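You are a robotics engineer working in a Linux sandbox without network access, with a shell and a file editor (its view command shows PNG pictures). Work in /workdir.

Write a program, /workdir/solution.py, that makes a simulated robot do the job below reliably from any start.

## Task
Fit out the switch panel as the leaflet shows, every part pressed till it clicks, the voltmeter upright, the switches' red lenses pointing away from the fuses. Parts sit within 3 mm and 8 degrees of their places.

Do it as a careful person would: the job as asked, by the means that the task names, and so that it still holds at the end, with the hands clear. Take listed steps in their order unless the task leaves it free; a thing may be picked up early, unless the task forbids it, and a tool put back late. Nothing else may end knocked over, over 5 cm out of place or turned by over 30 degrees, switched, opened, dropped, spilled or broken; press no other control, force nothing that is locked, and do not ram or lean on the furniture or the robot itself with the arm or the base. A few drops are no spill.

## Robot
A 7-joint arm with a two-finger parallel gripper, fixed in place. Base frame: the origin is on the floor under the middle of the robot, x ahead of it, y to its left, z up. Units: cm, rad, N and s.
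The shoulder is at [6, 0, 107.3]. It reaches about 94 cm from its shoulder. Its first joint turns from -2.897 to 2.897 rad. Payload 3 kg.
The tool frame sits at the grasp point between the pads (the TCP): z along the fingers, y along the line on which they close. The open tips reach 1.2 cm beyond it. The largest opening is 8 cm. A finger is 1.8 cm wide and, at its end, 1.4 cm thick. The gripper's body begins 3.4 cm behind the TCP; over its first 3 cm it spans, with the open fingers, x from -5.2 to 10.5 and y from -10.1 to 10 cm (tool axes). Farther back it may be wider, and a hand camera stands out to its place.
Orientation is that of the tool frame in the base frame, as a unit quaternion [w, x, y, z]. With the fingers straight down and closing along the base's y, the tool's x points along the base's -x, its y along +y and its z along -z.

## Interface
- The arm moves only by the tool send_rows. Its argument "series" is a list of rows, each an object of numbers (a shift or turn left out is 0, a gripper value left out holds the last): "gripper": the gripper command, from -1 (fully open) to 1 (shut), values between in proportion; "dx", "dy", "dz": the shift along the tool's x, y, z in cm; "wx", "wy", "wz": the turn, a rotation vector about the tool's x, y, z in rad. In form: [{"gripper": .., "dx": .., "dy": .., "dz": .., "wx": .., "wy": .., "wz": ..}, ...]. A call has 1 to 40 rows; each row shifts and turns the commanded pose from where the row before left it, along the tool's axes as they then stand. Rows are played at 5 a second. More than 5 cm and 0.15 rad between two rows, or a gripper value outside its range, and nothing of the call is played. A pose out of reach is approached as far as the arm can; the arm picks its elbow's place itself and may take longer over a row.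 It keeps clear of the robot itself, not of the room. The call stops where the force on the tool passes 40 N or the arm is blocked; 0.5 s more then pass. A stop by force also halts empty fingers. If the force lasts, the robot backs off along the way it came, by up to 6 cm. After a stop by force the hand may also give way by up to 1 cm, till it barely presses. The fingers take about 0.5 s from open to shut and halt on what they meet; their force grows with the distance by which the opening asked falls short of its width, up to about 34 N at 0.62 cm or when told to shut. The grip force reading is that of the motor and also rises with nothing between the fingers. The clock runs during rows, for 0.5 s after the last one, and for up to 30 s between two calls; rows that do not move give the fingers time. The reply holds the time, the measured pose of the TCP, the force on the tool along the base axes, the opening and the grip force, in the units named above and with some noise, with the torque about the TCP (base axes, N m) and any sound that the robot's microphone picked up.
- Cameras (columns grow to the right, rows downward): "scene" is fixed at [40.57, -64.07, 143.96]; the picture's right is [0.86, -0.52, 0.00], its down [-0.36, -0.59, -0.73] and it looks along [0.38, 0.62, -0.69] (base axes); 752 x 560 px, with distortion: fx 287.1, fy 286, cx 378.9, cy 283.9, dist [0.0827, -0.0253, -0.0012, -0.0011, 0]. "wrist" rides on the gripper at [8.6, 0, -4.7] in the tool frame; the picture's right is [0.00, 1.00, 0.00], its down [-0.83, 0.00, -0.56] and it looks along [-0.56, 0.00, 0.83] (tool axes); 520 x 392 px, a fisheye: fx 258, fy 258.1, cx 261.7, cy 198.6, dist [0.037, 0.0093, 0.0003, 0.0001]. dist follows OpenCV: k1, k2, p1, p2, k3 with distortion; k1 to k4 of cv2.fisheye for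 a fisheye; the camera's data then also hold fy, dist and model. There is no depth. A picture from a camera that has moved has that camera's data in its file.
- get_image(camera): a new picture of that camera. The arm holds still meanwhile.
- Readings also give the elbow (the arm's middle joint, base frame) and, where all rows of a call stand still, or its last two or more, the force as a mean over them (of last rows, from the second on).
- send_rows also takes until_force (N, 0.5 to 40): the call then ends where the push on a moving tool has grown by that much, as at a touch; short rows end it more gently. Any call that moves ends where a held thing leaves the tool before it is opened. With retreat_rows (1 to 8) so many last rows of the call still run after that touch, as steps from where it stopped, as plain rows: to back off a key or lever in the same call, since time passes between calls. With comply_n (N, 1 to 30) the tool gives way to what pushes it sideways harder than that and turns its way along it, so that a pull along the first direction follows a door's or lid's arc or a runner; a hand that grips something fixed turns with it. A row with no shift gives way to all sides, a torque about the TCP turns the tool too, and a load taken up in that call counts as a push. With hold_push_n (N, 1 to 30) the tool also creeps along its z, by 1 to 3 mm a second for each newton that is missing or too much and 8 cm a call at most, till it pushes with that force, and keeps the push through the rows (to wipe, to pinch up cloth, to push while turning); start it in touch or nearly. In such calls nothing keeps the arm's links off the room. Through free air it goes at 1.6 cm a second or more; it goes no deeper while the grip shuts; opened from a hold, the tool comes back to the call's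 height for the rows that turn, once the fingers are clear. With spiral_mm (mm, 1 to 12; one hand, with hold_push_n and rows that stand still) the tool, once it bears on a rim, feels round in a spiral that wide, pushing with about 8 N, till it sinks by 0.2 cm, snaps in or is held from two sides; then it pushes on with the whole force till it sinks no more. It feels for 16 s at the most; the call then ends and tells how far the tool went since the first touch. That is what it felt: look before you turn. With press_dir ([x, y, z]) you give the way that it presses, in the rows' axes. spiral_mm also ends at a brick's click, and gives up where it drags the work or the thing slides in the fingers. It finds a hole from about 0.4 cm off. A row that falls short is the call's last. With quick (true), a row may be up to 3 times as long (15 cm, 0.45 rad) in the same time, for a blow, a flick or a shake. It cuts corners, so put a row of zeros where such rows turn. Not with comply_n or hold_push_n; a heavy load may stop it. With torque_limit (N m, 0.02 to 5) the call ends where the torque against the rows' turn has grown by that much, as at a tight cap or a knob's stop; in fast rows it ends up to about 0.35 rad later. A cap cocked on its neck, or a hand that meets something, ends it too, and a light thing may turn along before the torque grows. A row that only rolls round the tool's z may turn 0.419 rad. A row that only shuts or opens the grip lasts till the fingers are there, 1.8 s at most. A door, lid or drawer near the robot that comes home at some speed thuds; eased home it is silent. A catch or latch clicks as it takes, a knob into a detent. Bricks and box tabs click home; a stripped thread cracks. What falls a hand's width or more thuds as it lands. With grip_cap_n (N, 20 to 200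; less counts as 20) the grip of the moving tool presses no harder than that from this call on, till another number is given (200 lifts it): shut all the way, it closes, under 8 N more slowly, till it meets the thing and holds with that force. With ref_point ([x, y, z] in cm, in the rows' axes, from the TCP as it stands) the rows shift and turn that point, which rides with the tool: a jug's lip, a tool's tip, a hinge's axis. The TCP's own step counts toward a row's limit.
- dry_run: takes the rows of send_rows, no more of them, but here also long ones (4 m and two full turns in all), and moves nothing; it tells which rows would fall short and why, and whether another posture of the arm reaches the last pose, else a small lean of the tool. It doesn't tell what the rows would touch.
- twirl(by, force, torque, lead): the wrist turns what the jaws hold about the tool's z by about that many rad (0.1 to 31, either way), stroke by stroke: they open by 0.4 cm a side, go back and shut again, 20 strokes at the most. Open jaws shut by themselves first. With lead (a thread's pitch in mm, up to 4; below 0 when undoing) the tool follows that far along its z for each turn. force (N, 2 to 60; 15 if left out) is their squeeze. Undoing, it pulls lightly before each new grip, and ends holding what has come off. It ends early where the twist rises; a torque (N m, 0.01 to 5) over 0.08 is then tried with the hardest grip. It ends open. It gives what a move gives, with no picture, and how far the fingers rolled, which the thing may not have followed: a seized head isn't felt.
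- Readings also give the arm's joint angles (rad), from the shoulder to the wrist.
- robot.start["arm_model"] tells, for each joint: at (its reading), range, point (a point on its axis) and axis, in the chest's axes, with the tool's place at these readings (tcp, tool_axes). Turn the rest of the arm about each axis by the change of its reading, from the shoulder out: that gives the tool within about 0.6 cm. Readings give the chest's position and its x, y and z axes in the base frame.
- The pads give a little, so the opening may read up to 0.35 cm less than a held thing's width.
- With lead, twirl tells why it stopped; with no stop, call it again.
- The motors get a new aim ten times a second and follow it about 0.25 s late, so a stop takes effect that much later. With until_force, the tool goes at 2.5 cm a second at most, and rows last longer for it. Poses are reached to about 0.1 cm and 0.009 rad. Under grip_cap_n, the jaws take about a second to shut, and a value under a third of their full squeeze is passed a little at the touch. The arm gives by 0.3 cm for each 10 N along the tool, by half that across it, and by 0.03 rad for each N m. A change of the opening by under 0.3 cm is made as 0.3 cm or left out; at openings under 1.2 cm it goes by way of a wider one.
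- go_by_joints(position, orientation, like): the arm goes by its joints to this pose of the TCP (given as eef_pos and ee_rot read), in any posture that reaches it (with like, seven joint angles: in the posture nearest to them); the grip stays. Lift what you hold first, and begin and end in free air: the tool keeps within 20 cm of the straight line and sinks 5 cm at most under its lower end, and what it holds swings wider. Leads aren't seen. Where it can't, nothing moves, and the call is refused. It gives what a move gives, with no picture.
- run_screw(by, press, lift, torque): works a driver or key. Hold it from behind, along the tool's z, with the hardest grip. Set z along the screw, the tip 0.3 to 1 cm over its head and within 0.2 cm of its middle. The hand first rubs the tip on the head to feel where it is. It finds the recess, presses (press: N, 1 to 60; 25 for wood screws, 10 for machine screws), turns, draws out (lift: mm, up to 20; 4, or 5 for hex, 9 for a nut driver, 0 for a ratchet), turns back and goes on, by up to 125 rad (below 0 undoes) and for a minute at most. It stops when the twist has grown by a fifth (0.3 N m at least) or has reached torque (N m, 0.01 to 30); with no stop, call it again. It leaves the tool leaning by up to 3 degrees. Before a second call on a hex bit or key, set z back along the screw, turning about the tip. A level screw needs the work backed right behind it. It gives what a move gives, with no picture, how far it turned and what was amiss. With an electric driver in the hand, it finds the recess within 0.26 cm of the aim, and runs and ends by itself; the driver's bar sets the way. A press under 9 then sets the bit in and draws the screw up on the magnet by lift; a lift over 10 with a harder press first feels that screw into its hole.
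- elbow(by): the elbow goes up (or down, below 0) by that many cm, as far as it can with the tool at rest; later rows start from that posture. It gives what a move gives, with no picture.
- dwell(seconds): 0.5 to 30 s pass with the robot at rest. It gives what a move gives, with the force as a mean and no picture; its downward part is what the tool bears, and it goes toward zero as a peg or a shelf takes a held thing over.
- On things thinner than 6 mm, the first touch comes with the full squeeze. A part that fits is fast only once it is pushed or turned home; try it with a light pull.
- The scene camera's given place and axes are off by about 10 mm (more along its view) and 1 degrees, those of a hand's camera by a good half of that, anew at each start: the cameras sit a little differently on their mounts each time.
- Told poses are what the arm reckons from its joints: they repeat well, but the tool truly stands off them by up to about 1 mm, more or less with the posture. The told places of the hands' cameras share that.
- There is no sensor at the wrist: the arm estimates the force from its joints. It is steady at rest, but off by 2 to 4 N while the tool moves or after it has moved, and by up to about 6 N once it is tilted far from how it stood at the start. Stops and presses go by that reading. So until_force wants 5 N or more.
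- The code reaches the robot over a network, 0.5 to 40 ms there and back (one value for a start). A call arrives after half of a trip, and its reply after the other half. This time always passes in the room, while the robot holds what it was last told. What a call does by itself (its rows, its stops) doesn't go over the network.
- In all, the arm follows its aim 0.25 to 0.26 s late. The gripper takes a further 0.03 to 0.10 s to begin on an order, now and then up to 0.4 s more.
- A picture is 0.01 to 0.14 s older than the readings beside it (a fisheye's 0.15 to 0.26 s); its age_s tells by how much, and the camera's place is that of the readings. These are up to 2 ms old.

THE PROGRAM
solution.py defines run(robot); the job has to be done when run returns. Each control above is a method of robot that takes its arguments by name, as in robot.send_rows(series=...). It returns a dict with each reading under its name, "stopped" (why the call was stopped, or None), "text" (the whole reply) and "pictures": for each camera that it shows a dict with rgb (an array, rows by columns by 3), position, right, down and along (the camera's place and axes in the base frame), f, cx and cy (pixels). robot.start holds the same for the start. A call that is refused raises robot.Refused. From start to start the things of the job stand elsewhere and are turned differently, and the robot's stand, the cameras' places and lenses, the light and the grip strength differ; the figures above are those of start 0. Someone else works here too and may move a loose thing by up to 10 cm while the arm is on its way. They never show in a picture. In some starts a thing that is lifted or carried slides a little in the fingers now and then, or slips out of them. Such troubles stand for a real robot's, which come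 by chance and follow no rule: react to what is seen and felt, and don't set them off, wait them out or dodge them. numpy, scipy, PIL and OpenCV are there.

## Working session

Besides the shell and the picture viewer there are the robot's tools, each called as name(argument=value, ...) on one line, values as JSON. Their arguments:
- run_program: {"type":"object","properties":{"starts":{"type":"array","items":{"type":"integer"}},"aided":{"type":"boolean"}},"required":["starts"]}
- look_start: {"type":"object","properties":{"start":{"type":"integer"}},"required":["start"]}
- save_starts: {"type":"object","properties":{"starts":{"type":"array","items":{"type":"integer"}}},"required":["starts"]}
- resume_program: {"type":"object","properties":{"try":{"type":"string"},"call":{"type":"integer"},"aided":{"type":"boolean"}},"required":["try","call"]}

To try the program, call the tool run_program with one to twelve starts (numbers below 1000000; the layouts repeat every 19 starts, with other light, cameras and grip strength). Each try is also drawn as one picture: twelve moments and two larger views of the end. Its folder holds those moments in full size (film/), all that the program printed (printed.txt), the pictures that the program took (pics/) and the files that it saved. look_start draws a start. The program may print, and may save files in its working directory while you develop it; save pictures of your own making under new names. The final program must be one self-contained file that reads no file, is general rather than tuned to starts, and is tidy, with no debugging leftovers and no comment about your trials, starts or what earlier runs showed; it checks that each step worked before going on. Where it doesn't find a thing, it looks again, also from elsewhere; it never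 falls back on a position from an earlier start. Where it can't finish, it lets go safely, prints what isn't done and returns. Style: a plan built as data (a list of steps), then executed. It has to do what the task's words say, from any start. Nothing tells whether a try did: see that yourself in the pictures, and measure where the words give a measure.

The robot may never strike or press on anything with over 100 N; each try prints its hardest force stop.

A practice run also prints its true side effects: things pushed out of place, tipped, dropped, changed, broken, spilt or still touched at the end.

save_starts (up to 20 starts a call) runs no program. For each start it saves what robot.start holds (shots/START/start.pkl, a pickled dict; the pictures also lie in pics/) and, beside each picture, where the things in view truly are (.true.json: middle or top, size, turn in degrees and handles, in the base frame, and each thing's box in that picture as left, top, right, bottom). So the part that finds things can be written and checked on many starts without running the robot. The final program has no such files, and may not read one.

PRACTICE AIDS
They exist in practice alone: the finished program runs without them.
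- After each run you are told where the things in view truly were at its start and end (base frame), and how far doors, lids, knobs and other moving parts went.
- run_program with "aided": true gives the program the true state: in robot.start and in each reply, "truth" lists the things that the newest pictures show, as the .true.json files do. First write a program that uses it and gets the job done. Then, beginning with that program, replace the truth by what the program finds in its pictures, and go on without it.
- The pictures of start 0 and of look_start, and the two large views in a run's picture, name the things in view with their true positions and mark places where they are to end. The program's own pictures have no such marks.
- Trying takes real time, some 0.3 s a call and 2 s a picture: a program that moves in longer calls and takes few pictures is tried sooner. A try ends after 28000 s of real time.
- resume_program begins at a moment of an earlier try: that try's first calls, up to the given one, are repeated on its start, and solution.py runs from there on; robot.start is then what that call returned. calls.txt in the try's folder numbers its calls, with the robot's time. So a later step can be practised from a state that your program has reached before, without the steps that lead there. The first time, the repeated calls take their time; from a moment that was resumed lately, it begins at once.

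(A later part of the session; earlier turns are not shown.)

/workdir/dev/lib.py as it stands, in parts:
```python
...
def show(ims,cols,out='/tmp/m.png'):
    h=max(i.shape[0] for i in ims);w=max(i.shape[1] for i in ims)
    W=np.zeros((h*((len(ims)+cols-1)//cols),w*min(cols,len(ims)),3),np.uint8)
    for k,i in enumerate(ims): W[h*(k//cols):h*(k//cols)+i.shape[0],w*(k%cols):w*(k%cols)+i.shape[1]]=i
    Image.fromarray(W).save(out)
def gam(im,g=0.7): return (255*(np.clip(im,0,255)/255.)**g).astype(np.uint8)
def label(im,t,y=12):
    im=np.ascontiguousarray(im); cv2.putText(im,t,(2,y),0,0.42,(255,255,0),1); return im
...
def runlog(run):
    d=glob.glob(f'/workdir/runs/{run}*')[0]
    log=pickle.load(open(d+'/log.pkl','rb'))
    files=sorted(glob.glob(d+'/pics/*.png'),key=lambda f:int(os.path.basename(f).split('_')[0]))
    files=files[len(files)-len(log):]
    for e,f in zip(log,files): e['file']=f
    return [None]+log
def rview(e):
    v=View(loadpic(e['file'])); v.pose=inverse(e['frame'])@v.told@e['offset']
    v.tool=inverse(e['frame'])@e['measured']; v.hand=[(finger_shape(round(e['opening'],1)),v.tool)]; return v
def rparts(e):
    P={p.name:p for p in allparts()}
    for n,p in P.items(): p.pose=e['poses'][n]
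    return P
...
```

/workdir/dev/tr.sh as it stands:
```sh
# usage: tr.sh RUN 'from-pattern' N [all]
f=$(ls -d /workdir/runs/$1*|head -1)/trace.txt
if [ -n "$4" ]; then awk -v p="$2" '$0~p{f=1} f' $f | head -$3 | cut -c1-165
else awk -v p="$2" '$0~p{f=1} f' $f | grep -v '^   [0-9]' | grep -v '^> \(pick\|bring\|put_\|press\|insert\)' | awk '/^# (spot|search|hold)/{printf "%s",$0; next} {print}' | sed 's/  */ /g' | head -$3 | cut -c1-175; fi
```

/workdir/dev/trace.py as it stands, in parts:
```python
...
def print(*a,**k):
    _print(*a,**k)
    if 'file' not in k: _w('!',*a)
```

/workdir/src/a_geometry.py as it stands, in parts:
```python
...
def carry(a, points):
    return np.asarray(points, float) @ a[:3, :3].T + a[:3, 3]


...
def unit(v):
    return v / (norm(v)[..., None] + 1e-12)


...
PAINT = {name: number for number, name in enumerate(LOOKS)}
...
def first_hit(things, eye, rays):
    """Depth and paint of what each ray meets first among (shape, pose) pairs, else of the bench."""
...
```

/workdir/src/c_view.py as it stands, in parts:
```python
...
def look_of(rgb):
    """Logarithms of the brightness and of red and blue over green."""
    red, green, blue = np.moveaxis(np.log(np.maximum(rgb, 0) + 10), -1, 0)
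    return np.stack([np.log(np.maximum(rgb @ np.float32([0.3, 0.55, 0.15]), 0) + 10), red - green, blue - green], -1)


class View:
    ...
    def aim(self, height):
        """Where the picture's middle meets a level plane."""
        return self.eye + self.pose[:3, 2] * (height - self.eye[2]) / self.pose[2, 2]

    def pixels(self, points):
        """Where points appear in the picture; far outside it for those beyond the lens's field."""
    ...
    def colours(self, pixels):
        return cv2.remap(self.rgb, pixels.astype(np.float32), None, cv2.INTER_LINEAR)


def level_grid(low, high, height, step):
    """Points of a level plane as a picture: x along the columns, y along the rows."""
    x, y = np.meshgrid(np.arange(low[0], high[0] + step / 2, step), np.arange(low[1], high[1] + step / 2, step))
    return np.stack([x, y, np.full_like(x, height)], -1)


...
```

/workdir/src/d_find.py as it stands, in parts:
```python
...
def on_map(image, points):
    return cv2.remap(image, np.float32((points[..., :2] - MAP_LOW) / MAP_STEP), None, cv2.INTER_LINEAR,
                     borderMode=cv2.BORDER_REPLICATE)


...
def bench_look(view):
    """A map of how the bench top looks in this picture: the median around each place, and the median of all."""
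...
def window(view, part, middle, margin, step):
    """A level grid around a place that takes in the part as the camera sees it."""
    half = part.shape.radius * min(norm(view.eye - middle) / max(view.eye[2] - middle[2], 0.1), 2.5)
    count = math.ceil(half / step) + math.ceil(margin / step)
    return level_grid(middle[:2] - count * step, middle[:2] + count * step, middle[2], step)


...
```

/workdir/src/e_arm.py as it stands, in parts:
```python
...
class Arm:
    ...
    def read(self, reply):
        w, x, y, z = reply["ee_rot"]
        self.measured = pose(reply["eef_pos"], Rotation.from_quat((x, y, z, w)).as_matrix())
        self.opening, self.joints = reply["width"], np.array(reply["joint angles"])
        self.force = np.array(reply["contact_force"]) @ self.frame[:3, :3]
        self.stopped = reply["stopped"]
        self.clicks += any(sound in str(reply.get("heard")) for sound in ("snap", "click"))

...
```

```bash
cd /workdir; cat dev/trace.py dev/lib.py dev/fake.py dev/sub.py dev/evalplan.py dev/evalodd.py
```

```text
# ---- dev tracing
import pickle, time as _time
TRUE_NAME={'voltmeter':'voltmeter','charger':'charger','yellow switch':'yellow rocker','green switch':'green rocker','white switch':'white rocker','orange fuse':'orange blade','red fuse':'red blade','blue fuse':'blue blade','dust cap':'dust cap','fuse cover':'fuse cover'}
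np.set_printoptions(precision=2,suppress=True,linewidth=200)
_T={'truth':[],'n':0,'pics':[]}
def _w(*a):
    with open('trace.txt','a') as f: print(*a,file=f)
def _true(part):
    for t in _T['truth'] or []:
        if TRUE_NAME[part.name] in t['name']:
            F=_T['job'].arm.frame
            return carry(inverse(F),t['centre']),t['yaw']-heading(F[:2,0])/DEG,t['tilt']
def _cmp(part,at):
    t=_true(part); m=carry(at,part.shape.middle)
    return f"{m} yaw {heading(at[:2,0])/DEG:.1f}"+(f" true-est {t[0]-m} tyaw {t[1]:.0f} tilt {t[2]}" if t else "")
def trace(tag,*a):
    out=[];part=None
    for x in a:
        if isinstance(x,Part): part=x; out.append(x.name)
        elif isinstance(x,np.ndarray) and x.shape==(4,4): out.append('\n      '+_cmp(part,x))
        elif isinstance(x,Sighting): out.append(f"\n      [sup {x.support:.1f} col {x.colour:.2f} edge {x.edges:.2f} exp {x.exposed:.2f}] "+_cmp(part,x.pose))
        elif isinstance(x,float): out.append(f"{x:.2f}")
        else: out.append(str(x))
    _w('#',tag,*out)
class _Robot:
    def __init__(s,r): s.r=r; s.start=r.start; s.Refused=r.Refused
    def __getattr__(s,name):
        def call(**k):
            o=getattr(s.r,name)(**k); _T['n']+=1; job=_T.get('job')
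            if o.get('truth'): _T['truth']=o['truth']
            if name=='get_image':
                _T['truth']=o.get('truth')
                _T['pics'].append(dict(call=_T['n'],camera=k['camera'],measured=job.arm.measured,opening=job.arm.opening,frame=job.arm.frame,offset=job.offset,leaflet=job.leaflet,truth=o.get('truth'),poses={p.name:p.pose for p in job.parts},held=job.held and (job.held[0].name,job.held[1].hold)))
                pickle.dump(_T['pics'],open('log.pkl','wb')); _w(f"   {_T['n']} picture {len(_T['pics'])}")
            elif name=='dry_run':
                if o.get('would fall short'): _w('#',_T['n'],'dry',o['would fall short'][:120])
            else:
                F=job.arm.frame
                _w(f"   {_T['n']} t{o['time']:.0f} r{len(k.get('series',[]))} {carry(inverse(F),o['eef_pos'])} F{(np.array(o['contact_force'])@F[:3,:3]).round(1)} w{o['width']:.2f}",o.get('heard') or '',(o['stopped'] or '')[:70])
            return o
        return call
def _wrap(cls,name,after=None):
    f=getattr(cls,name)
    def g(s,*a,**k):
        if not after: _w('>',name,*[x.name for x in a if isinstance(x,Part)])
        r=f(s,*a,**k)
        if after: after(s,r,*a)
        return r
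    setattr(cls,name,g)
for _n in ('find','approach','pick','bring','put_down','insert','press_home','recover','survey','slide'):
    if hasattr(Job,_n): _wrap(Job,_n)
_wrap(Job,'__init__',lambda s,r,*a:_T.update(job=s))
_wrap(Job,'spot',lambda s,r,v,p,*a:trace('spot',p,r))
_wrap(Job,'search_in',lambda s,r,v,p,*a:trace('search',p,p.pose if r else None))
_wrap(Planner,'next_move',lambda s,m:trace('plan',s.part,m and f"{'final' if m.final else 'stage'} w{m.grip and m.grip.width} o{m.opening:.2f} rough {m.grip and m.grip.rough} merit {m.merit:.1f} pick {(np.array(attitude(s.part.pose@m.hold))/DEG).round()} place {(np.array(attitude(m.goal@m.hold))/DEG).round()} at {m.goal[:3,3]} hold {m.hold[:3,3]}"))
_run=run
def run(robot):
    t=_time.process_time(); _run(_Robot(robot)); job=_T['job']
    print('unfitted',[p.name for p in job.parts if not p.clicked],'calls',_T['n'],'cpu %.0f'%(_time.process_time()-t))

_print=print
def print(*a,**k):
    _print(*a,**k)
    if 'file' not in k: _w('!',*a)
import glob,json,pickle,time,os,sys
from PIL import Image
for _f in sorted(glob.glob('/workdir/src/[a-z]_*.py')): exec(compile(open(_f).read(),_f,'exec'))
np.set_printoptions(precision=3,suppress=True,linewidth=170)
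def loadpic(f):
    d=json.load(open(f[:-4]+'.json')); d['rgb']=np.array(Image.open(f).convert('RGB')); return d
def show(ims,cols,out='/tmp/m.png'):
    h=max(i.shape[0] for i in ims);w=max(i.shape[1] for i in ims)
    W=np.zeros((h*((len(ims)+cols-1)//cols),w*min(cols,len(ims)),3),np.uint8)
    for k,i in enumerate(ims): W[h*(k//cols):h*(k//cols)+i.shape[0],w*(k%cols):w*(k%cols)+i.shape[1]]=i
    Image.fromarray(W).save(out)
def gam(im,g=0.7): return (255*(np.clip(im,0,255)/255.)**g).astype(np.uint8)
def label(im,t,y=12):
    im=np.ascontiguousarray(im); cv2.putText(im,t,(2,y),0,0.42,(255,255,0),1); return im
def overlay(v,pts,centre=None,half=60,scale=3,cols=None):
    q=v.pixels(pts)
    c=np.round(q.mean(0) if centre is None else centre).astype(int)
    M=np.array([[scale,0,(half-c[0])*scale],[0,scale,(half-c[1])*scale]],float)
    im=gam(cv2.warpAffine(v.rgb,M,(int(2*half*scale),int(2*half*scale)),flags=cv2.INTER_CUBIC))
    for k,p in enumerate(q@M[:,:2].T+M[:,2]): cv2.circle(im,(int(round(p[0])),int(round(p[1]))),1,(255,0,255) if cols is None else cols[k],-1)
    return np.ascontiguousarray(im[::-1,::-1])
def dataset(s):
    d=glob.glob(f'/workdir/runs/01[456]_start{s}')[0]
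    log=pickle.load(open(d+'/log.pkl','rb'))
    for e,f in zip(log,sorted(glob.glob(d+'/pics/*wrist.png'))[1:]): e['file']=f
    return log
def dview(e,F,M=np.eye(4)):
    v=View(loadpic(e['file'])); v.pose=inverse(F)@v.told@M
    v.hand=[(finger_shape(round(e['opening'],1)),inverse(F)@e['measured'])]; return v
TRUE_NAME={'voltmeter':'voltmeter','charger':'charger','yellow switch':'yellow rocker','green switch':'green rocker','white switch':'white rocker','orange fuse':'orange blade','red fuse':'red blade','blue fuse':'blue blade','dust cap':'dust cap','fuse cover':'fuse cover'}
def allparts(): return [voltmeter(),charger(),rocker('yellow',0),rocker('green',1),rocker('white',2),fuse('orange',0),fuse('red',1),fuse('blue',2),dust_cap(),cover()]
def truth_of(part,truth,F):
    for t in truth or []:
        if TRUE_NAME[part.name] in t['name']: return carry(inverse(F),t['centre']),t['yaw']*DEG-heading(F[:2,0]),t['tilt']
def cal(): return pickle.load(open('/workdir/dev/cal.pkl','rb'))
def runlog(run):
    d=glob.glob(f'/workdir/runs/{run}*')[0]
    log=pickle.load(open(d+'/log.pkl','rb'))
    files=sorted(glob.glob(d+'/pics/*.png'),key=lambda f:int(os.path.basename(f).split('_')[0]))
    files=files[len(files)-len(log):]
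    for e,f in zip(log,files): e['file']=f
    return [None]+log
def rview(e):
    v=View(loadpic(e['file'])); v.pose=inverse(e['frame'])@v.told@e['offset']
    v.tool=inverse(e['frame'])@e['measured']; v.hand=[(finger_shape(round(e['opening'],1)),v.tool)]; return v
def rparts(e):
    P={p.name:p for p in allparts()}
    for n,p in P.items(): p.pose=e['poses'][n]
    return P
def rthings(e,name=None): return PANEL+[(LEAFLET,e['leaflet'])]+[(p.shape,p.pose) for n,p in rparts(e).items() if n!=name and p.pose is not None]
def visible(v,shape,at,others=()):
    pts=carry(at,shape.points); d,_=first_hit([(shape,at),*others,*v.hand],v.eye,unit(pts-v.eye)); return pts[d>norm(pts-v.eye)-0.08]
exec(open('/workdir/dev/lib.py').read())
def trace(*a): pass
class FR:
    def dry_run(s,**k): return {}
def fakejob(e):
    job=Job.__new__(Job); arm=job.arm=Arm.__new__(Arm); arm.robot=FR(); arm.frame=e['frame']; arm.measured=e['measured']; arm.opening=e['opening']; arm.out_of_reach=[]; arm.clicks=0
    po=posture_for(e['measured']); arm.joints=po.joints if po else np.zeros(7)
    P=rparts(e); job.parts=list(P.values()); job.leaflet=e['leaflet']; job.offset=e['offset']; job.held=None
    return job,P
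def yl(t): return (np.array(attitude(t))/DEG).round()
def sub(f,a,b):
    f='/workdir/src/'+f if '/' not in f else f
    s=open(f).read(); assert s.count(a)==1,(f,a,s.count(a)); open(f,'w').write(s.replace(a,b))
def cut(f,a,b,new):
    """replace from a (inclusive) to b (exclusive)"""
    f='/workdir/src/'+f if '/' not in f else f
    s=open(f).read(); assert s.count(a)==1,(f,a,s.count(a)); i=s.index(a); j=s.index(b,i+1) if b else len(s); open(f,'w').write(s[:i]+new+s[j:])
exec(open('/workdir/dev/lib.py').read())
C=cal()
ORDER=['charger','voltmeter','white switch','green switch','yellow switch','blue fuse','red fuse','orange fuse','dust cap','fuse cover']
class FA(Arm):
    def __init__(s,F): s.frame=F; s.out_of_reach=[]
def one(s):
    found=pickle.load(open('/workdir/dev/found%d.pkl'%s,'rb')); arm=FA(C[s][0])
    parts={p.name:p for p in allparts()}
    for n,p in parts.items(): p.pose=found[n]
    out='%d'%s;t0=time.time()
    for n in ORDER:
        p=parts[n]
        room=Room([*CRADLE.solids,FACE.solids[-1],*RACK.solids,*KEEP_OUT,moved(LEAFLET.solids[0],found['leaflet'])]+[moved(x,q.pose) for q in parts.values() if q is not p for x in q.shape.solids])
        out+=' '+n[:3]+':'
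        for k in range(4):
            m=Planner(arm,room,p).next_move()
            if not m: out+='NONE%s'%p.middle.round(1); break
            out+='%.1f'%m.merit+('S' if m.grip is None else 'R'*m.grip.rough)+('' if m.final else '>'); p.pose=m.goal
            if m.final: break
        p.pose=p.seat
    return out+' [%.0fs]'%(time.time()-t0)
import multiprocessing as mp
cv2.setNumThreads(1)
with mp.Pool(2) as P:
    for o in P.imap(one,range(19)): print(o,flush=True)
exec(open('/workdir/dev/lib.py').read())
C=cal()
ORDER=['charger','voltmeter','white switch','green switch','yellow switch','blue fuse','red fuse','orange fuse','dust cap','fuse cover']
class FA(Arm):
    def __init__(s,F): s.frame=F; s.out_of_reach=[]
def one(a):
    s,n,ri=a
    found=pickle.load(open('/workdir/dev/found%d.pkl'%s,'rb')); arm=FA(C[s][0])
    parts={p.name:p for p in allparts()}
    for m,p in parts.items(): p.pose=p.seat if ORDER.index(m)<ORDER.index(n) else found[m]
    p=parts[n]
    if ri>=len(p.rests): return None
    room=Room([*CRADLE.solids,FACE.solids[-1],*RACK.solids,*KEEP_OUT,moved(LEAFLET.solids[0],found['leaflet'])]+[moved(x,q.pose) for q in parts.values() if q is not p for x in q.shape.solids])
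    rng=np.random.default_rng(s+ri); out='%d %s %s:'%(s,n,p.rests[ri]);t0=time.time()
    for where in ('bench','bench','panel'):
        for _ in range(200):
            xy=rng.uniform((-25,-16),(25,8)) if where=='bench' else rng.uniform((-10,-6),(10,6))
            fl=0 if where=='bench' else FASCIA_TOP
            p.pose=p.resting(p.rests[ri],*xy,rng.uniform(0,6.28),fl)
            if room.gap_to(p.shape,shifted(p.pose,0.5*Z))>0.3: break
        out+=' | '+where[0]+' '
        for k in range(5):
            m=Planner(arm,room,p).next_move()
            if not m: out+='NONE%s'%p.middle.round(1); break
            out+='%.1f'%m.merit+('S' if m.grip is None else 'R'*m.grip.rough+'T'*(not m.sure))+('' if m.final else '>'); p.pose=m.goal
            if m.grip is not None and not m.sure:
                c=[(at[2,:3]@m.goal[2,:3],r) for r in p.rests for at in p.alike(p.resting(r))]; r=max(c)[1] if n=='dust cap' else p.rests[0]
                p.pose=p.resting(r,*p.middle[:2],rng.uniform(0,6.28))
            if m.final: break
    return out+' [%.0fs]'%(time.time()-t0)
import multiprocessing as mp
cv2.setNumThreads(1)
with mp.Pool(2) as P:
    for o in P.imap(one,[(s,n,r) for s in map(int,sys.argv[1:]) for n in os.environ.get('N','charger,voltmeter,green switch,red fuse,dust cap').split(',') for r in range(6)]):
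        if o: print(o,flush=True)
```

```bash
cd /workdir; ls runs | tail -15; sh dev/tr.sh 039_start0 'approach white' 70
```

```text
036_start8
037_start8
038_start16
038_start8
039_start0
039_start10
039_start11
039_start12
039_start13
039_start14
039_start2
039_start4
039_start5
039_start9
040_start13
> approach white switch
# plan white switch stage w4.34 o5.74 rough False merit 4.8 pick [-237. 0. 0.] place [-180. 0. 0.] at [30. -4. 1.03] hold [0.07 0. 2.71]
# spot white switch [sup 9.5 col -0.45 edge 0.87 exp 1.00] [27.22 1.58 1.2 ] yaw -57.0 true-est [-0.09 0.01 -0. ] tyaw -57 tilt 85
# spot white switch [sup 9.3 col -0.24 edge 0.86 exp 1.00] [27.23 1.59 1.2 ] yaw -57.1 true-est [-0.1 0. -0. ] tyaw -57 tilt 85
> find white switch
# search white switch [27.24 1.54 1.2 ] yaw -57.2 true-est [-0.12 0.04 -0. ] tyaw -57 tilt 85
# plan white switch stage w4.34 o5.74 rough False merit 4.8 pick [-237. 0. 0.] place [-180. 0. 0.] at [30. -4. 1.03] hold [0.07 0. 2.71]
# spot white switch [sup 9.3 col -0.38 edge 0.87 exp 1.00] [27.21 1.59 1.2 ] yaw -57.1 true-est [-0.08 0. -0. ] tyaw -57 tilt 85
# spot white switch [sup 9.2 col -0.26 edge 0.80 exp 1.00] [27.22 1.58 1.2 ] yaw -57.3 true-est [-0.09 0. -0. ] tyaw -57 tilt 85
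> find white switch
# search white switch [-1.46 -9.99 2.15] yaw 94.3 true-est [28.59 11.58 -0.95] tyaw -57 tilt 85
# search white switch [27.24 1.54 1.2 ] yaw -58.3 true-est [-0.12 0.05 -0. ] tyaw -57 tilt 85
# plan white switch stage w4.34 o5.74 rough False merit 4.8 pick [-238. 0. 0.] place [-180. 0. 0.] at [30. -4. 1.03] hold [0.07 0. 2.71]
# spot white switch [sup 9.6 col -0.46 edge 0.80 exp 1.00] [27.23 1.58 1.2 ] yaw -57.0 true-est [-0.1 0. -0. ] tyaw -57 tilt 85
# spot white switch [sup 10.0 col -0.15 edge 0.87 exp 1.00] [27.22 1.58 1.2 ] yaw -57.3 true-est [-0.09 0.01 -0. ] tyaw -57 tilt 85
> find white switch
# search white switch [27.28 1.57 1.2 ] yaw -57.5 true-est [-0.15 0.01 -0. ] tyaw -57 tilt 85
# plan white switch stage w4.34 o5.74 rough False merit 4.8 pick [-237. 0. 0.] place [-180. 0. 0.] at [30. -4. 1.03] hold [ 0.07 -0. 2.71]
# spot white switch [sup 10.6 col -0.35 edge 0.83 exp 1.00] [27.22 1.59 1.2 ] yaw -57.1 true-est [-0.1 -0. -0. ] tyaw -57 tilt 85
# spot white switch [sup 10.0 col -0.17 edge 0.83 exp 1.00] [27.22 1.6 1.2 ] yaw -57.4 true-est [-0.09 -0.01 -0. ] tyaw -57 tilt 85
> find white switch
# search white switch [27.25 1.56 1.2 ] yaw -57.4 true-est [-0.12 0.03 -0. ] tyaw -57 tilt 85
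# plan white switch stage w4.34 o5.74 rough False merit 4.8 pick [-237. 0. -0.] place [-180. 0. -0.] at [30. -4. 1.03] hold [0.07 0. 2.71]
# spot white switch [sup 10.2 col -0.36 edge 0.83 exp 1.00] [27.19 1.59 1.2 ] yaw -57.0 true-est [-0.07 -0. -0. ] tyaw -57 tilt 85
# spot white switch [sup 10.1 col -0.11 edge 0.91 exp 1.00] [27.25 1.58 1.2 ] yaw -57.0 true-est [-0.12 0.01 -0. ] tyaw -57 tilt 85
> find white switch
# search white switch [27.28 1.57 1.2 ] yaw -57.5 true-est [-0.15 0.01 -0. ] tyaw -57 tilt 85
# plan white switch stage w4.34 o5.74 rough False merit 4.8 pick [-237. 0. -0.] place [-180. 0. -0.] at [30. -4. 1.03] hold [0.07 0. 2.71]
# spot white switch [sup 10.6 col -0.33 edge 0.88 exp 1.00] [27.21 1.59 1.2 ] yaw -57.2 true-est [-0.08 -0. -0. ] tyaw -57 tilt 85
# spot white switch [sup 10.1 col -0.13 edge 0.86 exp 1.00] [27.22 1.56 1.2 ] yaw -57.1 true-est [-0.09 0.02 -0. ] tyaw -57 tilt 85
> find white switch
# search white switch [27.27 1.57 1.2 ] yaw -56.9 true-est [-0.14 0.02 -0. ] tyaw -57 tilt 85
# plan white switch stage w4.34 o5.74 rough False merit 4.8 pick [-238. 0. 0.] place [-180. 0. 0.] at [30. -4. 1.03] hold [ 0.07 -0. 2.71]
# spot white switch [sup 10.5 col -0.33 edge 0.83 exp 1.00] [27.19 1.59 1.2 ] yaw -57.0 true-est [-0.06 -0. -0. ] tyaw -57 tilt 85
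# spot white switch [sup 10.2 col -0.10 edge 0.87 exp 1.00] [27.22 1.58 1.2 ] yaw -57.4 true-est [-0.1 0. -0. ] tyaw -57 tilt 85
> find white switch
# search white switch [27.26 1.57 1.2 ] yaw -57.0 true-est [-0.14 0.02 -0. ] tyaw -57 tilt 85
# plan white switch stage w4.34 o5.74 rough False merit 4.8 pick [-237. 0. -0.] place [-180. 0. -0.] at [30. -4. 1.03] hold [0.07 0. 2.71]
# spot white switch [sup 11.0 col -0.31 edge 0.80 exp 1.00] [27.19 1.58 1.2 ] yaw -56.9 true-est [-0.06 0.01 -0. ] tyaw -57 tilt 85
# spot white switch [sup 10.3 col -0.10 edge 0.86 exp 1.00] [27.23 1.58 1.2 ] yaw -57.6 true-est [-0.1 0. -0. ] tyaw -57 tilt 85
> find white switch
# search white switch [27.26 1.55 1.2 ] yaw -57.0 true-est [-0.14 0.04 -0. ] tyaw -57 tilt 85
# plan white switch stage w4.34 o5.74 rough False merit 4.8 pick [-237. 0. 0.] place [-180. 0. 0.] at [30. -4. 1.03] hold [ 0.07 -0. 2.71]
# spot white switch [sup 11.6 col -0.25 edge 0.89 exp 1.00] [27.2 1.6 1.2] yaw -57.0 true-est [-0.07 -0.01 -0. ] tyaw -57 tilt 85
# spot white switch [sup 10.3 col -0.08 edge 0.89 exp 1.00] [27.2 1.59 1.2 ] yaw -57.1 true-est [-0.07 0. -0. ] tyaw -57 tilt 85
> find white switch
# search white switch [27.27 1.55 1.2 ] yaw -57.1 true-est [-0.14 0.04 -0. ] tyaw -57 tilt 85
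# plan white switch stage w4.34 o5.74 rough False merit 4.8 pick [-238. 0. -0.] place [-180. 0. -0.] at [30. -4. 1.03] hold [ 0.07 -0. 2.71]
# spot white switch [sup 11.1 col -0.35 edge 0.79 exp 1.00] [27.21 1.57 1.2 ] yaw -57.1 true-est [-0.08 0.02 -0. ] tyaw -57 tilt 85
# spot white switch [sup 10.6 col -0.07 edge 0.88 exp 1.00] [27.23 1.57 1.2 ] yaw -56.5 true-est [-0.11 0.02 -0. ] tyaw -57 tilt 85
> find white switch
# search white switch [27.25 1.55 1.2 ] yaw -57.6 true-est [-0.12 0.04 -0. ] tyaw -57 tilt 85
! Setback: there is no way to take the white switch.
> recover
> approach white switch
# plan white switch stage w4.34 o5.74 rough False merit 4.8 pick [-238. 0. 0.] place [-180. 0. 0.] at [30. -4. 1.03] hold [ 0.07 -0. 2.71]
# spot white switch [sup 11.4 col -0.26 edge 0.82 exp 1.00] [27.19 1.6 1.2 ] yaw -57.1 true-est [-0.06 -0.01 -0. ] tyaw -57 tilt 85
# spot white switch [sup 10.2 col -0.11 edge 0.91 exp 1.00] [27.21 1.59 1.2 ] yaw -56.9 true-est [-0.09 -0. -0. ] tyaw -57 tilt 85
> find white switch
# search white switch [27.28 1.57 1.2 ] yaw -57.1 true-est [-0.15 0.02 -0. ] tyaw -57 tilt 85
# plan white switch stage w4.34 o5.74 rough False merit 4.8 pick [-238. 0. -0.] place [-180. 0. -0.] at [30. -4. 1.03] hold [0.07 0. 2.71]
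# spot white switch [sup 11.3 col -0.32 edge 0.86 exp 1.00] [27.18 1.59 1.2 ] yaw -57.0 true-est [-0.05 -0.01 -0. ] tyaw -57 tilt 85
# spot white switch [sup 10.3 col -0.08 edge 0.91 exp 1.00] [27.25 1.59 1.2 ] yaw -57.2 true-est [-0.12 0. -0. ] tyaw -57 tilt 85
> find white switch
# search white switch [27.28 1.59 1.2 ] yaw -57.5 true-est [-0.15 0. -0. ] tyaw -57 tilt 85
# plan white switch stage w4.34 o5.74 rough False merit 4.8 pick [-238. 0. -0.] place [-180. 0. -0.] at [30. -4. 1.03] hold [ 0.07 -0. 2.71]
# spot white switch [sup 11.6 col -0.27 edge 0.84 exp 1.00] [27.18 1.61 1.2 ] yaw -56.8 true-est [-0.06 -0.02 -0. ] tyaw -57 tilt 85
# spot white switch [sup 10.5 col -0.07 edge 0.84 exp 1.00] [27.23 1.59 1.2 ] yaw -57.1 true-est [-0.11 -0.01 -0. ] tyaw -57 tilt 85
> find white switch
# search white switch [27.27 1.56 1.2 ] yaw -57.7 true-est [-0.14 0.03 -0. ] tyaw -57 tilt 85
```

```bash
cd /workdir; sh dev/tr.sh 039_start2 'approach fuse cover' 70 all
```

```text
> approach fuse cover
# plan fuse cover final w2.72 o4.12 rough False merit 4.2 pick [-267.    0.    0.] place [-0.  0.  0.] at [ 3.2 -3.4  4.3] hold [0.  0.  2.3]
   506 t736 r27 [ 12.97 -14.63   6.8 ] F[ 1.  -1.3  1.6] w2.99  
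   507 t737 r3 [ 12.97 -14.64   6.8 ] F[ 1.2 -1.3  1.3] w7.96  
   508 t738 r2 [ 12.97 -14.64   6.8 ] F[ 1.1 -1.3  1.3] w7.96  
   509 picture 43
# spot fuse cover 
      [sup 0.7 col 0.72 edge 0.57 exp 1.00] [ 12.84 -14.23   1.24] yaw 93.5 true-est [ 0.19 -0.18 -0.04] tyaw 93 tilt 0
   511 t741 r4 [ 12.9  -12.23   9.37] F[-0.  -0.6  0.8] w7.96  
   512 t742 r2 [ 12.88 -12.23   9.36] F[ 0.1 -0.7  0.9] w7.96  
   513 picture 44
# spot fuse cover 
      [sup 0.8 col 0.81 edge 0.66 exp 1.00] [ 12.97 -15.43   1.24] yaw 92.8 true-est [ 0.06  1.02 -0.04] tyaw 93 tilt 0
   515 t746 r4 [ 13.   -15.4    6.78] F[ 1.4 -0.   0.8] w7.96  
   516 t747 r3 [ 13.   -15.39   6.79] F[ 0.7 -0.1  0.7] w4.15  
> pick fuse cover
   519 t749 r6 [ 13.03 -15.36   4.05] F[ 0.2 -0.2  3. ] w4.15  
   520 t750 r4 [ 13.   -15.39   2.34] F[-1.   1.5  2.6] w4.15  
   521 t751 r3 [ 13.   -15.39   2.35] F[-1.   1.5  2.7] w2.72  
> bring fuse cover
   523 t755 r15 [ 3.23 -3.39  9.84] F[-0.1 -0.9  0.6] w2.72  
> insert fuse cover
   524 t756 r2 [ 3.23 -3.39  9.93] F[0.8 1.2 1.8] w2.72  
   525 picture 45
# hold fuse cover 
      [ 3.19 -3.39  8.82] yaw -0.1 true-est [ 1.04 -0.03  0.08] tyaw -0 tilt 0 
      [ 3.3  -3.39  8.87] yaw -0.1 true-est [ 0.94 -0.03  0.03] tyaw -0 tilt 0 0.41 [-0.12 -0.   -0.05 -0.98]
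   526 t758 r4 [ 3.24 -3.38  8.56] F[-0.7  0.6  1.6] w2.72  stopped in row 4: the force on the tool changed by as much as was aske
   527 t759 r2 [ 3.21 -3.33  8.38] F[-0.8  0.3  6.3] w2.72  
   528 t759 r1 [ 3.32 -3.34  7.91] F[1.  0.3 7.8] w2.75  
   529 t764 r3 [ 2.95 -3.34  7.05] F[-1.2  0.1  2.3] w2.72  stopped in row 3: it sank and bears again, or is held from two sides; 
# felt 0 0.40 [-0.29  0.06] 0
   530 t766 r3 [ 2.95 -3.33  7.03] F[-1.2 -1.7  7.7] w2.72  
   531 t767 r3 [ 2.95 -3.33  7.03] F[-1. -4. 14.] w2.72  
   532 t768 r3 [ 2.95 -3.31  7.03] F[-1.2 -6.6 20.1] w2.72  
   533 t769 r3 [ 2.95 -3.3   7.02] F[-1.3 -9.6 26.1] w2.72  
   534 t770 r3 [ 2.93 -3.29  7.01] F[ -1.3 -11.7  30.2] w2.72  
# pushed 0.36 0
   535 t772 r5 [ 2.94 -3.29  7.01] F[-1.9 -1.7 11.2] w2.72  
   536 t773 r3 [ 2.94 -3.3   7.01] F[-1.5  1.   5.3] w2.72  
   537 t774 r3 [ 2.95 -3.31  7.01] F[-2.   1.4  4.4] w2.72  
   538 t775 r3 [ 3.   -3.37  6.97] F[-0.1  0.1  1. ] w3.60  
   539 t776 r3 [ 2.98 -3.35 11.5 ] F[-0.5  1.6  1.8] w3.60  
> press_home fuse cover
   541 t785 r39 [ 3.22 -3.42 10.74] F[1.8 0.6 1.3] w3.60  
   542 t786 r3 [ 3.22 -3.42 10.75] F[1.7 0.6 1.4] w0.00  
   543 t790 r14 [ 3.25 -3.36  8.61] F[-0.3 -2.1  3. ] w0.00  stopped in row 13: the force on the tool changed by as much as was ask
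   544 t791 r5 [ 3.24 -3.38  8.61] F[ 0.6 -2.   3.7] w0.00  stopped in row 3: the force on the tool changed by as much as was aske
# touch True [0.04 0.02 0.63] 0.00
   545 t792 r3 [ 3.23 -3.37  8.56] F[ 0.2 -3.   8.4] w0.00  
   546 t793 r3 [ 3.21 -3.34  8.51] F[ 0.3 -5.6 14.9] w0.00  
   547 t794 r3 [ 3.21 -3.33  8.5 ] F[ 0.4 -8.1 21.4] w0.00  
   548 t795 r3 [ 3.21 -3.31  8.49] F[  0.5 -10.6  28. ] w0.00  
   549 t796 r3 [ 3.22 -3.31  8.48] F[-0.2 -9.7 31.7] w0.00  
   550 t798 r3 [ 3.22 -3.3   8.48] F[ -0.2 -10.7  34. ] w0.00  
# pressed [0.02 0.1  0.5 ] 0
   551 t799 r5 [ 3.22 -3.3   8.51] F[-0.4 -2.3 12.8] w0.00  
   552 t800 r3 [ 3.24 -3.33  8.56] F[-0.3  0.4  5.3] w0.00  
   553 t801 r3 [ 3.26 -3.38  8.62] F[ 0.4 -1.6  3.3] w0.00  
   554 t802 r3 [ 3.23 -3.43 12.55] F[-0.2 -0.7  0.3] w0.00  
! Setback: the fuse cover doesn't click.
> recover
   555 t803 r1 [ 3.21 -3.45 15.5 ] F[0.1 0.6 2.4] w0.00  
> press_home fuse cover
   557 t804 r3 [ 3.23 -3.37 10.86] F[2.2 0.7 2.5] w0.00  
   558 t807 r14 [ 3.28 -3.37  8.6 ] F[ 2.1 -1.3  4.1] w0.00  stopped in row 12: the force on the tool changed by as much as was ask
   559 t808 r5 [ 3.28 -3.39  8.59] F[-0.6 -0.3  4.2] w0.00  stopped in row 3: the force on the tool changed by as much as was aske
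# touch True [0.08 0.01 0.61] 0.00
   560 t810 r3 [ 3.28 -3.39  8.55] F[-0.1 -1.1  8.4] w0.00  
   561 t811 r3 [ 3.25 -3.38  8.54] F[-0.  -3.7 14.9] w0.00  
```

```bash
cd /workdir; export OMP_NUM_THREADS=1 OPENBLAS_NUM_THREADS=1; for r in runs/03[89]_*; do echo $r $(awk '/^> insert/{p=$3 $4} /^# felt/{printf "%s f%s/%s ", substr(p,1,5), $4, $NF} /^# pushed/{printf "p%s/%s; ", $3,$4}' $r/trace.txt); done
cat > /tmp/a.py <<'P'
exec(open('/workdir/dev/lib.py').read())
L=runlog('039_start2')
ims=[gam(rview(L[k]).rgb[::-1,::-1].copy()) for k in (43,44,45)]
L=runlog('039_start0')
for k in range(1,len(L)):
    pass
ims.append(gam(rview(L[22]).rgb[::-1,::-1].copy()))
show(ims,2)
P
python /tmp/a.py
```

```text
runs/038_start16 charg f2.45/0 p2.45/0; charg f1.47/0 p-0.20/1; voltm f0.11/0 p-0.00/1; white f0.06/0 p-0.06/1; green f0.12/0 p0.01/1; yello f0.08/0 p-0.03/1; dustc f-0.04/1 p-0.04/1; fusec f0.10/0 p-0.04/1;
runs/038_start8 charg f0.04/0 p-0.09/1; voltm f0.11/0 p-0.03/1; white f0.12/0 p-0.01/1; green f0.11/0 p-0.04/1; yello f0.14/0 p-0.00/1; dustc f-0.06/1 p-0.06/1; fusec f0.10/0 p-0.02/1;
runs/039_start0 charg f0.05/0 p-0.10/1; voltm f0.01/0 p-0.12/1;
runs/039_start10 charg f0.03/0 p-0.10/1; voltm f0.15/0 p0.02/1; white f0.10/0 p-0.03/1; green f0.12/0 p-0.02/1; yello f0.10/0 p-0.04/1; dustc f-0.05/1 p-0.05/1; fusec f0.13/0 p-0.01/1;
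runs/039_start11 charg f0.04/0 p-0.09/1; voltm f0.15/0 p0.02/1; white f0.10/0 p-0.06/1; green f0.10/0 p-0.06/1; yello f0.08/0 p-0.06/1; dustc f-0.04/1 p-0.04/1; fusec f0.02/0 p-0.08/1;
runs/039_start12 charg f0.02/0 p-0.09/1; voltm f0.16/0 p0.01/1; white f0.12/0 p-0.03/1; green f0.09/0 p-0.03/1; yello f0.10/0 p-0.04/1; dustc f-0.02/1 p-0.02/1; fusec f0.08/0 p-0.03/1;
runs/039_start13 charg f0.04/0 p-0.11/1; voltm f0.19/0 p0.02/1; white f0.08/0 p-0.07/1; green f0.08/0 p-0.06/1; yello f0.10/0 p-0.05/1;
runs/039_start14 charg f0.08/0 p-0.11/1; voltm f0.17/0 p0.03/1; white f0.09/0 p-0.07/1; green f0.09/0 p-0.05/1; yello f0.11/0 p-0.03/1; dustc f-0.04/1 p-0.04/1; fusec f0.12/0 p0.01/1;
runs/039_start2 charg f-0.00/0 p-0.12/1; voltm f0.18/0 p0.01/1; white f0.13/0 p-0.04/1; green f0.10/0 p-0.03/1; yello f0.12/0 p-0.05/1; dustc f-0.03/1 p-0.03/1; fusec f0.40/0 p0.36/0;
runs/039_start4 charg f0.04/0 p-0.11/1; voltm f0.15/0 p0.02/1; white f0.22/0 p0.09/1; green f0.11/0 p-0.02/1;
runs/039_start5 charg f0.04/0 p-0.11/1; voltm f0.16/0 p0.00/1; white f0.09/0 p-0.03/1; green f0.08/0 p-0.02/1; yello f0.09/0 p-0.03/1; dustc f-0.04/1 p-0.04/1; fusec f0.08/0 p-0.06/1;
runs/039_start9 charg f0.27/0 p0.10/1; voltm f0.14/0 p-0.00/1; white f0.11/0 p-0.04/1; green f0.08/0 p-0.04/1; yello f0.11/0 p-0.05/1; dustc f-0.05/1 p-0.05/1; fusec f0.08/0 p-0.03/1;
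```

View /tmp/m.png

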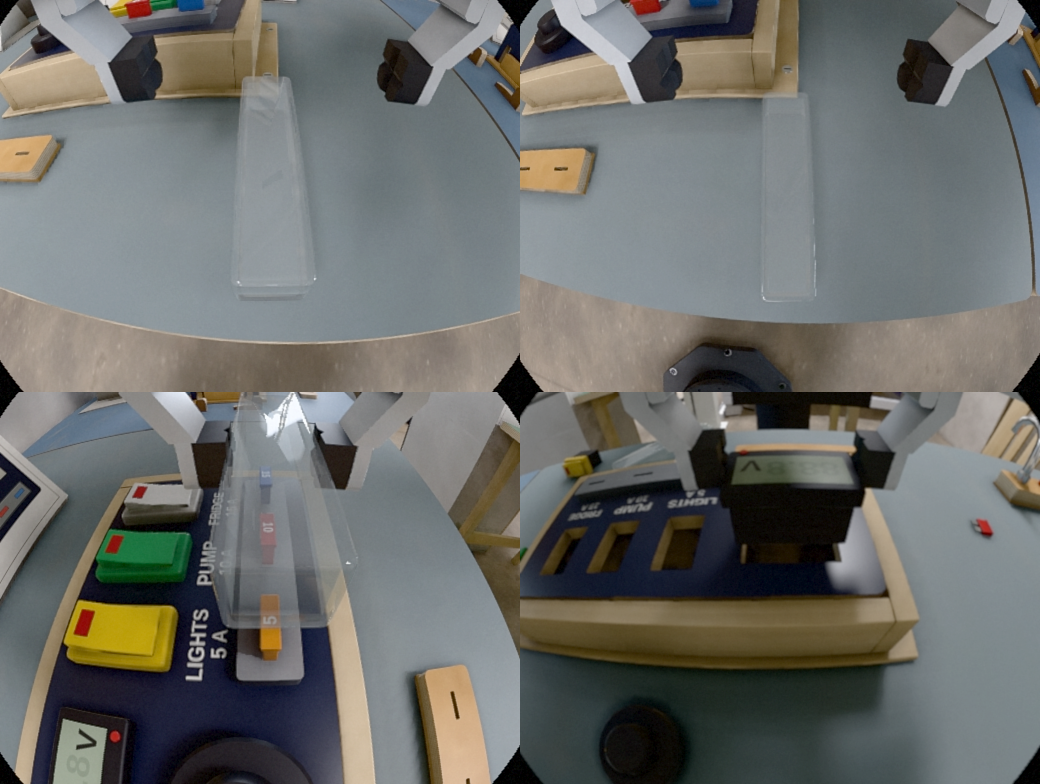

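```bash
cd /workdir; sh dev/tr.sh 039_start4 'approach yellow' 46; grep -n "stopped in" runs/039_start4/trace.txt | grep -v "changed by\|sank" | cut -c1-200; grep -i "slip\|slid\|drop" runs/039_start4/*.txt | grep -v trace | head
```

```text
> approach yellow switch
# plan yellow switch stage w4.34 o5.74 rough False merit 4.8 pick [-227. 0. 0.] place [-180. 0. 0.] at [26. -2. 1.03] hold [0.07 0. 2.71]
# spot yellow switch [sup 17.9 col 0.90 edge 0.87 exp 1.00] [21.46 -4.63 1.2 ] yaw -46.9 true-est [-0.08 0.04 -0. ] tyaw -47 tilt 85
# skim 0.13 0.01
> approach yellow switch
# plan yellow switch stage w4.34 o5.74 rough False merit 3.7 pick [-180. -40. 0.] place [-135. 45. 0.] at [24. -2. -0.04] hold [0.36 0. 3.62]
# spot yellow switch [sup 10.6 col 0.85 edge 0.88 exp 1.00] [24.19 -2.02 1.2 ] yaw -0.1 true-est [-0.05 0.04 -0. ] tyaw -0 tilt 85
> approach yellow switch
# plan yellow switch final w4.34 o5.74 rough False merit 4.0 pick [-135. 0. 0.] place [-180. 0. 0.] at [-0.8 2.4 1.9] hold [0. 0. 3.83]
# spot yellow switch [sup 11.9 col 0.67 edge 0.92 exp 1.00] [23.94 -2.27 1.97] yaw 45.5 true-est [-0.02 0.09 0.03] tyaw 46 tilt 0
! Setback: the arm was stopped on its way (stopped in row 10: the held thing left the tool; the commanded pose is now the measured one).
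> recover
> find yellow switch
# search yellow switch [-0.86 1.99 6.27] yaw -0.0 true-est [-0.03 0.3 -0.57] tyaw -0 tilt 9
> approach yellow switch
# plan yellow switch final w4.34 o5.74 rough False merit 4.0 pick [-180. 0. 0.] place [-180. 0. 0.] at [-0.8 2.4 1.9] hold [0. 0. 3.83]
# spot yellow switch [sup 10.5 col 0.67 edge 0.33 exp 1.00] [-0.36 1.97 6.27] yaw 9.1 true-est [-0.53 0.32 -0.57] tyaw -0 tilt 9
# spot yellow switch [sup 6.6 col 0.61 edge 0.55 exp 1.00] [-0.69 2.02 6.27] yaw 2.4 true-est [-0.2 0.27 -0.57] tyaw -0 tilt 9
# spot yellow switch [sup 3.8 col 0.38 edge 0.81 exp 1.00] [-0.78 2.15 6.27] yaw 0.6 true-est [-0.1 0.14 -0.57] tyaw -0 tilt 9
! Setback: the fingers closed to 0.0 cm on the yellow switch.
> recover
> approach yellow switch
# plan yellow switch final w4.34 o5.74 rough False merit 4.0 pick [-179. 0. 0.] place [-180. 0. 0.] at [-0.8 2.4 1.9] hold [0. 0. 3.83]
# spot yellow switch [sup 4.7 col 0.31 edge 0.27 exp 1.00] [-0.33 2.08 6.27] yaw 21.1 true-est [-0.49 0.14 -1.07] tyaw -0 tilt 35
# spot yellow switch [sup 3.5 col 0.37 edge 0.44 exp 1.00] [-0.46 2.02 6.27] yaw -167.3 true-est [-0.36 0.2 -1.07] tyaw -0 tilt 35
# spot yellow switch [sup 3.1 col 0.35 edge 0.59 exp 1.00] [-0.7 2.61 6.27] yaw 1.7 true-est [-0.12 -0.39 -1.07] tyaw -0 tilt 35
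! Setback: the fingers closed to 0.0 cm on the yellow switch.
> recover
> approach yellow switch
# plan yellow switch final w4.34 o5.74 rough False merit 4.0 pick [-178. 0. 0.] place [-180. 0. 0.] at [-0.8 2.4 1.9] hold [0. 0. 3.83]
# spot yellow switch [sup 4.8 col 0.34 edge 0.29 exp 1.00] [-0.22 1.8 6.27] yaw -158.4 true-est [-0.67 0.49 -1.07] tyaw -0 tilt 35
# spot yellow switch [sup 3.3 col 0.36 edge 0.39 exp 1.00] [-0.55 2.14 6.27] yaw -168.1 true-est [-0.34 0.15 -1.07] tyaw -0 tilt 35
# spot yellow switch [sup 3.2 col 0.33 edge 0.44 exp 1.00] [-0.71 1.49 6.27] yaw -178.8 true-est [-0.17 0.8 -1.07] tyaw -0 tilt 35
# plan yellow switch final w4.34 o5.74 rough False merit 3.8 pick [1. 0. 0.] place [-180. 0. 0.] at [-0.8 2.4 1.9] hold [0. 0. 3.83]
# spot yellow switch [sup 4.7 col 0.38 edge 0.35 exp 1.00] [-1.36 1.89 6.27] yaw 159.7 true-est [ 0.47 0.4 -1.07] tyaw -0 tilt 35
# spot yellow switch [sup 3.6 col 0.40 edge 0.40 exp 1.00] [-1.21 1.56 6.27] yaw -12.1 true-est [ 0.32 0.73 -1.07] tyaw -0 tilt 35
# spot yellow switch [sup 5.5 col 0.55 edge 0.74 exp 1.00] [-0.87 1.63 6.27] yaw -0.6 true-est [-0.02 0.66 -1.07] tyaw -0 tilt 35
# plan yellow switch final w4.34 o5.74 rough False merit 4.0 pick [-181. 0. 0.] place [-180. 0. 0.] at [-0.8 2.4 1.9] hold [0. 0. 3.83]
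# spot yellow switch [sup 5.3 col 0.36 edge 0.26 exp 1.00] [-0.28 1.83 6.27] yaw -160.0 true-est [-0.61 0.46 -1.07] tyaw -0 tilt 35
# spot yellow switch [sup 4.1 col 0.43 edge 0.47 exp 1.00] [-0.42 1.58 6.27] yaw 11.5 true-est [-0.46 0.71 -1.07] tyaw -0 tilt 35
# spot yellow switch [sup 3.8 col 0.40 edge 0.54 exp 1.00] [-0.72 1.54 6.27] yaw -179.1 true-est [-0.17 0.75 -1.07] tyaw -0 tilt 35
# plan yellow switch final w4.34 o5.74 rough False merit 3.8 pick [1. 0. 0.] place [-180. 0. 0.] at [-0.8 2.4 1.9] hold [0. 0. 3.83]
# spot yellow switch [sup 4.8 col 0.41 edge 0.28 exp 1.00] [-1.4 1.63 6.27] yaw 159.5 true-est [ 0.51 0.66 -1.07] tyaw -0 tilt 35
# spot yellow switch [sup 4.2 col 0.44 edge 0.36 exp 1.00] [-1.18 1.59 6.27] yaw 168.2 true-est [ 0.3 0.7 -1.07] tyaw -0 tilt 35
# spot yellow switch [sup 5.4 col 0.54 edge 0.72 exp 1.00] [-0.89 1.6 6.27] yaw 179.2 true-est [ 0. 0.69 -1.07] tyaw -0 tilt 35
! Setback: the fingers closed to 0.0 cm on the yellow switch.
260:   213 t314 r16 [21.12  4.29 10.82] F[ 0.4 -0.1  0.7] w3.28  stopped in row 6: the held thing left the tool; the commanded pose is 
261:! Setback: the arm was stopped on its way (stopped in row 6: the held thing left the tool; the commanded pose is now the measured one).
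372:   308 t426 r10 [-0.87  2.52  9.25] F[0.3 0.1 1.1] w0.00  stopped in row 10: the held thing left the tool; the commanded pose is
373:! Setback: the arm was stopped on its way (stopped in row 10: the held thing left the tool; the commanded pose is now the measured one).
376:   309 t426 r1 [-0.81  2.51 11.57] F[-0.2 -0.2 -1.9] w0.00  stopped in row 1: the held thing left the tool; the commanded pose is 
409:   338 t460 r3 [-0.85  2.45  9.05] F[ 1.4 -1.4  4.6] w0.00  stopped in row 1: the force on the tool passed its limit at 40 N (the 
437:   361 t484 r3 [-0.71  2.68  9.07] F[ 1.3 -1.3  0.2] w0.00  stopped in row 1: the force on the tool passed its limit at 40 N (the 
541:   443 t593 r3 [-0.87  2.04  9.03] F[-0.1  0.6 -0.1] w0.00  stopped in row 3: the held thing left the tool; the commanded pose is 
```

```bash
cd /workdir; export OMP_NUM_THREADS=1 OPENBLAS_NUM_THREADS=1; cat > /tmp/a.py <<'P'
exec(open('/workdir/dev/lib.py').read())
import glob
for r in sorted(glob.glob('/workdir/runs/03[89]_*')):
    L=runlog(os.path.basename(r)); last=L[-1]; out=[]
    for k in (8,9,10):
        e=dict(L[k]); e['frame']=last['frame']; e['offset']=last['offset']; v=rview(e)
        x0=v.aim(0)[0]
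        g=level_grid((x0-4,-30),(x0+4,-17),0,0.1); px=v.pixels(g); lk=look_of(v.colours(px))[...,1]
        prof=np.median(lk,1); d=np.diff(gaussian_filter1d(prof,1)); out.append((round(x0),round(g[d.argmin(),0,1],1)))
    print(r[-11:],out)
P
python /tmp/a.py
```

```text
038_start16 [(-21, np.float64(-22.0)), (0, np.float64(-22.1)), (21, np.float64(-22.1))]
/038_start8 [(-21, np.float64(-22.1)), (0, np.float64(-22.1)), (21, np.float64(-22.2))]
/039_start0 [(-21, np.float64(-22.1)), (0, np.float64(-22.1)), (21, np.float64(-22.1))]
039_start10 [(-21, np.float64(-22.0)), (0, np.float64(-22.1)), (21, np.float64(-22.1))]
039_start11 [(-21, np.float64(-22.1)), (1, np.float64(-22.1)), (21, np.float64(-22.1))]
039_start12 [(-21, np.float64(-22.1)), (0, np.float64(-22.2)), (21, np.float64(-22.1))]
039_start13 [(-21, np.float64(-22.1)), (0, np.float64(-22.1)), (21, np.float64(-22.1))]
039_start14 [(-21, np.float64(-22.1)), (0, np.float64(-22.1)), (21, np.float64(-22.1))]
/039_start2 [(-21, np.float64(-22.1)), (0, np.float64(-22.1)), (21, np.float64(-22.1))]
/039_start4 [(-21, np.float64(-22.1)), (0, np.float64(-22.1)), (21, np.float64(-22.1))]
/039_start5 [(-21, np.float64(-22.1)), (0, np.float64(-22.1)), (21, np.float64(-22.1))]
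/039_start9 [(-21, np.float64(-22.1)), (0, np.float64(-22.1)), (21, np.float64(-22.2))]
```

```bash
cd /workdir; export OMP_NUM_THREADS=1 OPENBLAS_NUM_THREADS=1; grep -n -B1 "^# spot white" runs/039_start0/trace.txt | head -6; cat > /tmp/a.py <<'P'
exec(open('/workdir/dev/lib.py').read())
L=runlog('039_start0')
ims=[]
for k in (17,18,19,20):
    e=L[k]; v=rview(e); P=rparts(e); p=P['white switch']
    ims.append(label(gam(v.rgb[::-1,::-1].copy(),1.0),str(k)))
    if p.pose is None: continue
    at=p.pose
    grid = window(v, p, carry(at, p.shape.middle), 0, 0.1)
    depth, paint = first_hit([(p.shape, at)], v.eye, unit(grid - v.eye))
    m=np.isfinite(depth)&(paint==PAINT['white'])
    look = look_of(v.colours(v.pixels(grid))) - on_map(bench_look(v)[0], grid)
    print(k,np.percentile(look[m],[10,50,90],axis=0).T, bench_look(v)[1], on_map(bench_look(v)[0], grid)[m].mean(0))
show(ims,2)
P
python /tmp/a.py
```

```text
181-   146 picture 23
182:# spot white switch 
--
186-   150 picture 24
187:# spot white switch 
--
17 [[-0.885 -0.174  0.751]
 [ 0.072  0.127  0.151]
 [-0.18  -0.112 -0.025]] [ 4.06  -0.142  0.03 ] [ 4.124 -0.13   0.006]
18 [[-2.393 -2.393 -2.393]
 [ 0.102  0.102  0.102]
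 [-0.03  -0.03  -0.03 ]] [ 4.696 -0.102  0.03 ] [ 4.696 -0.102  0.03 ]
19 [[-2.005 -2.005 -2.005]
 [ 0.124  0.124  0.124]
 [-0.025 -0.025 -0.025]] [ 4.308 -0.124  0.025] [ 4.308 -0.124  0.025]
20 [[-2.281 -2.281 -2.281]
 [ 0.107  0.107  0.107]
 [-0.032 -0.032 -0.032]] [ 4.584 -0.107  0.032] [ 4.584 -0.107  0.032]
```

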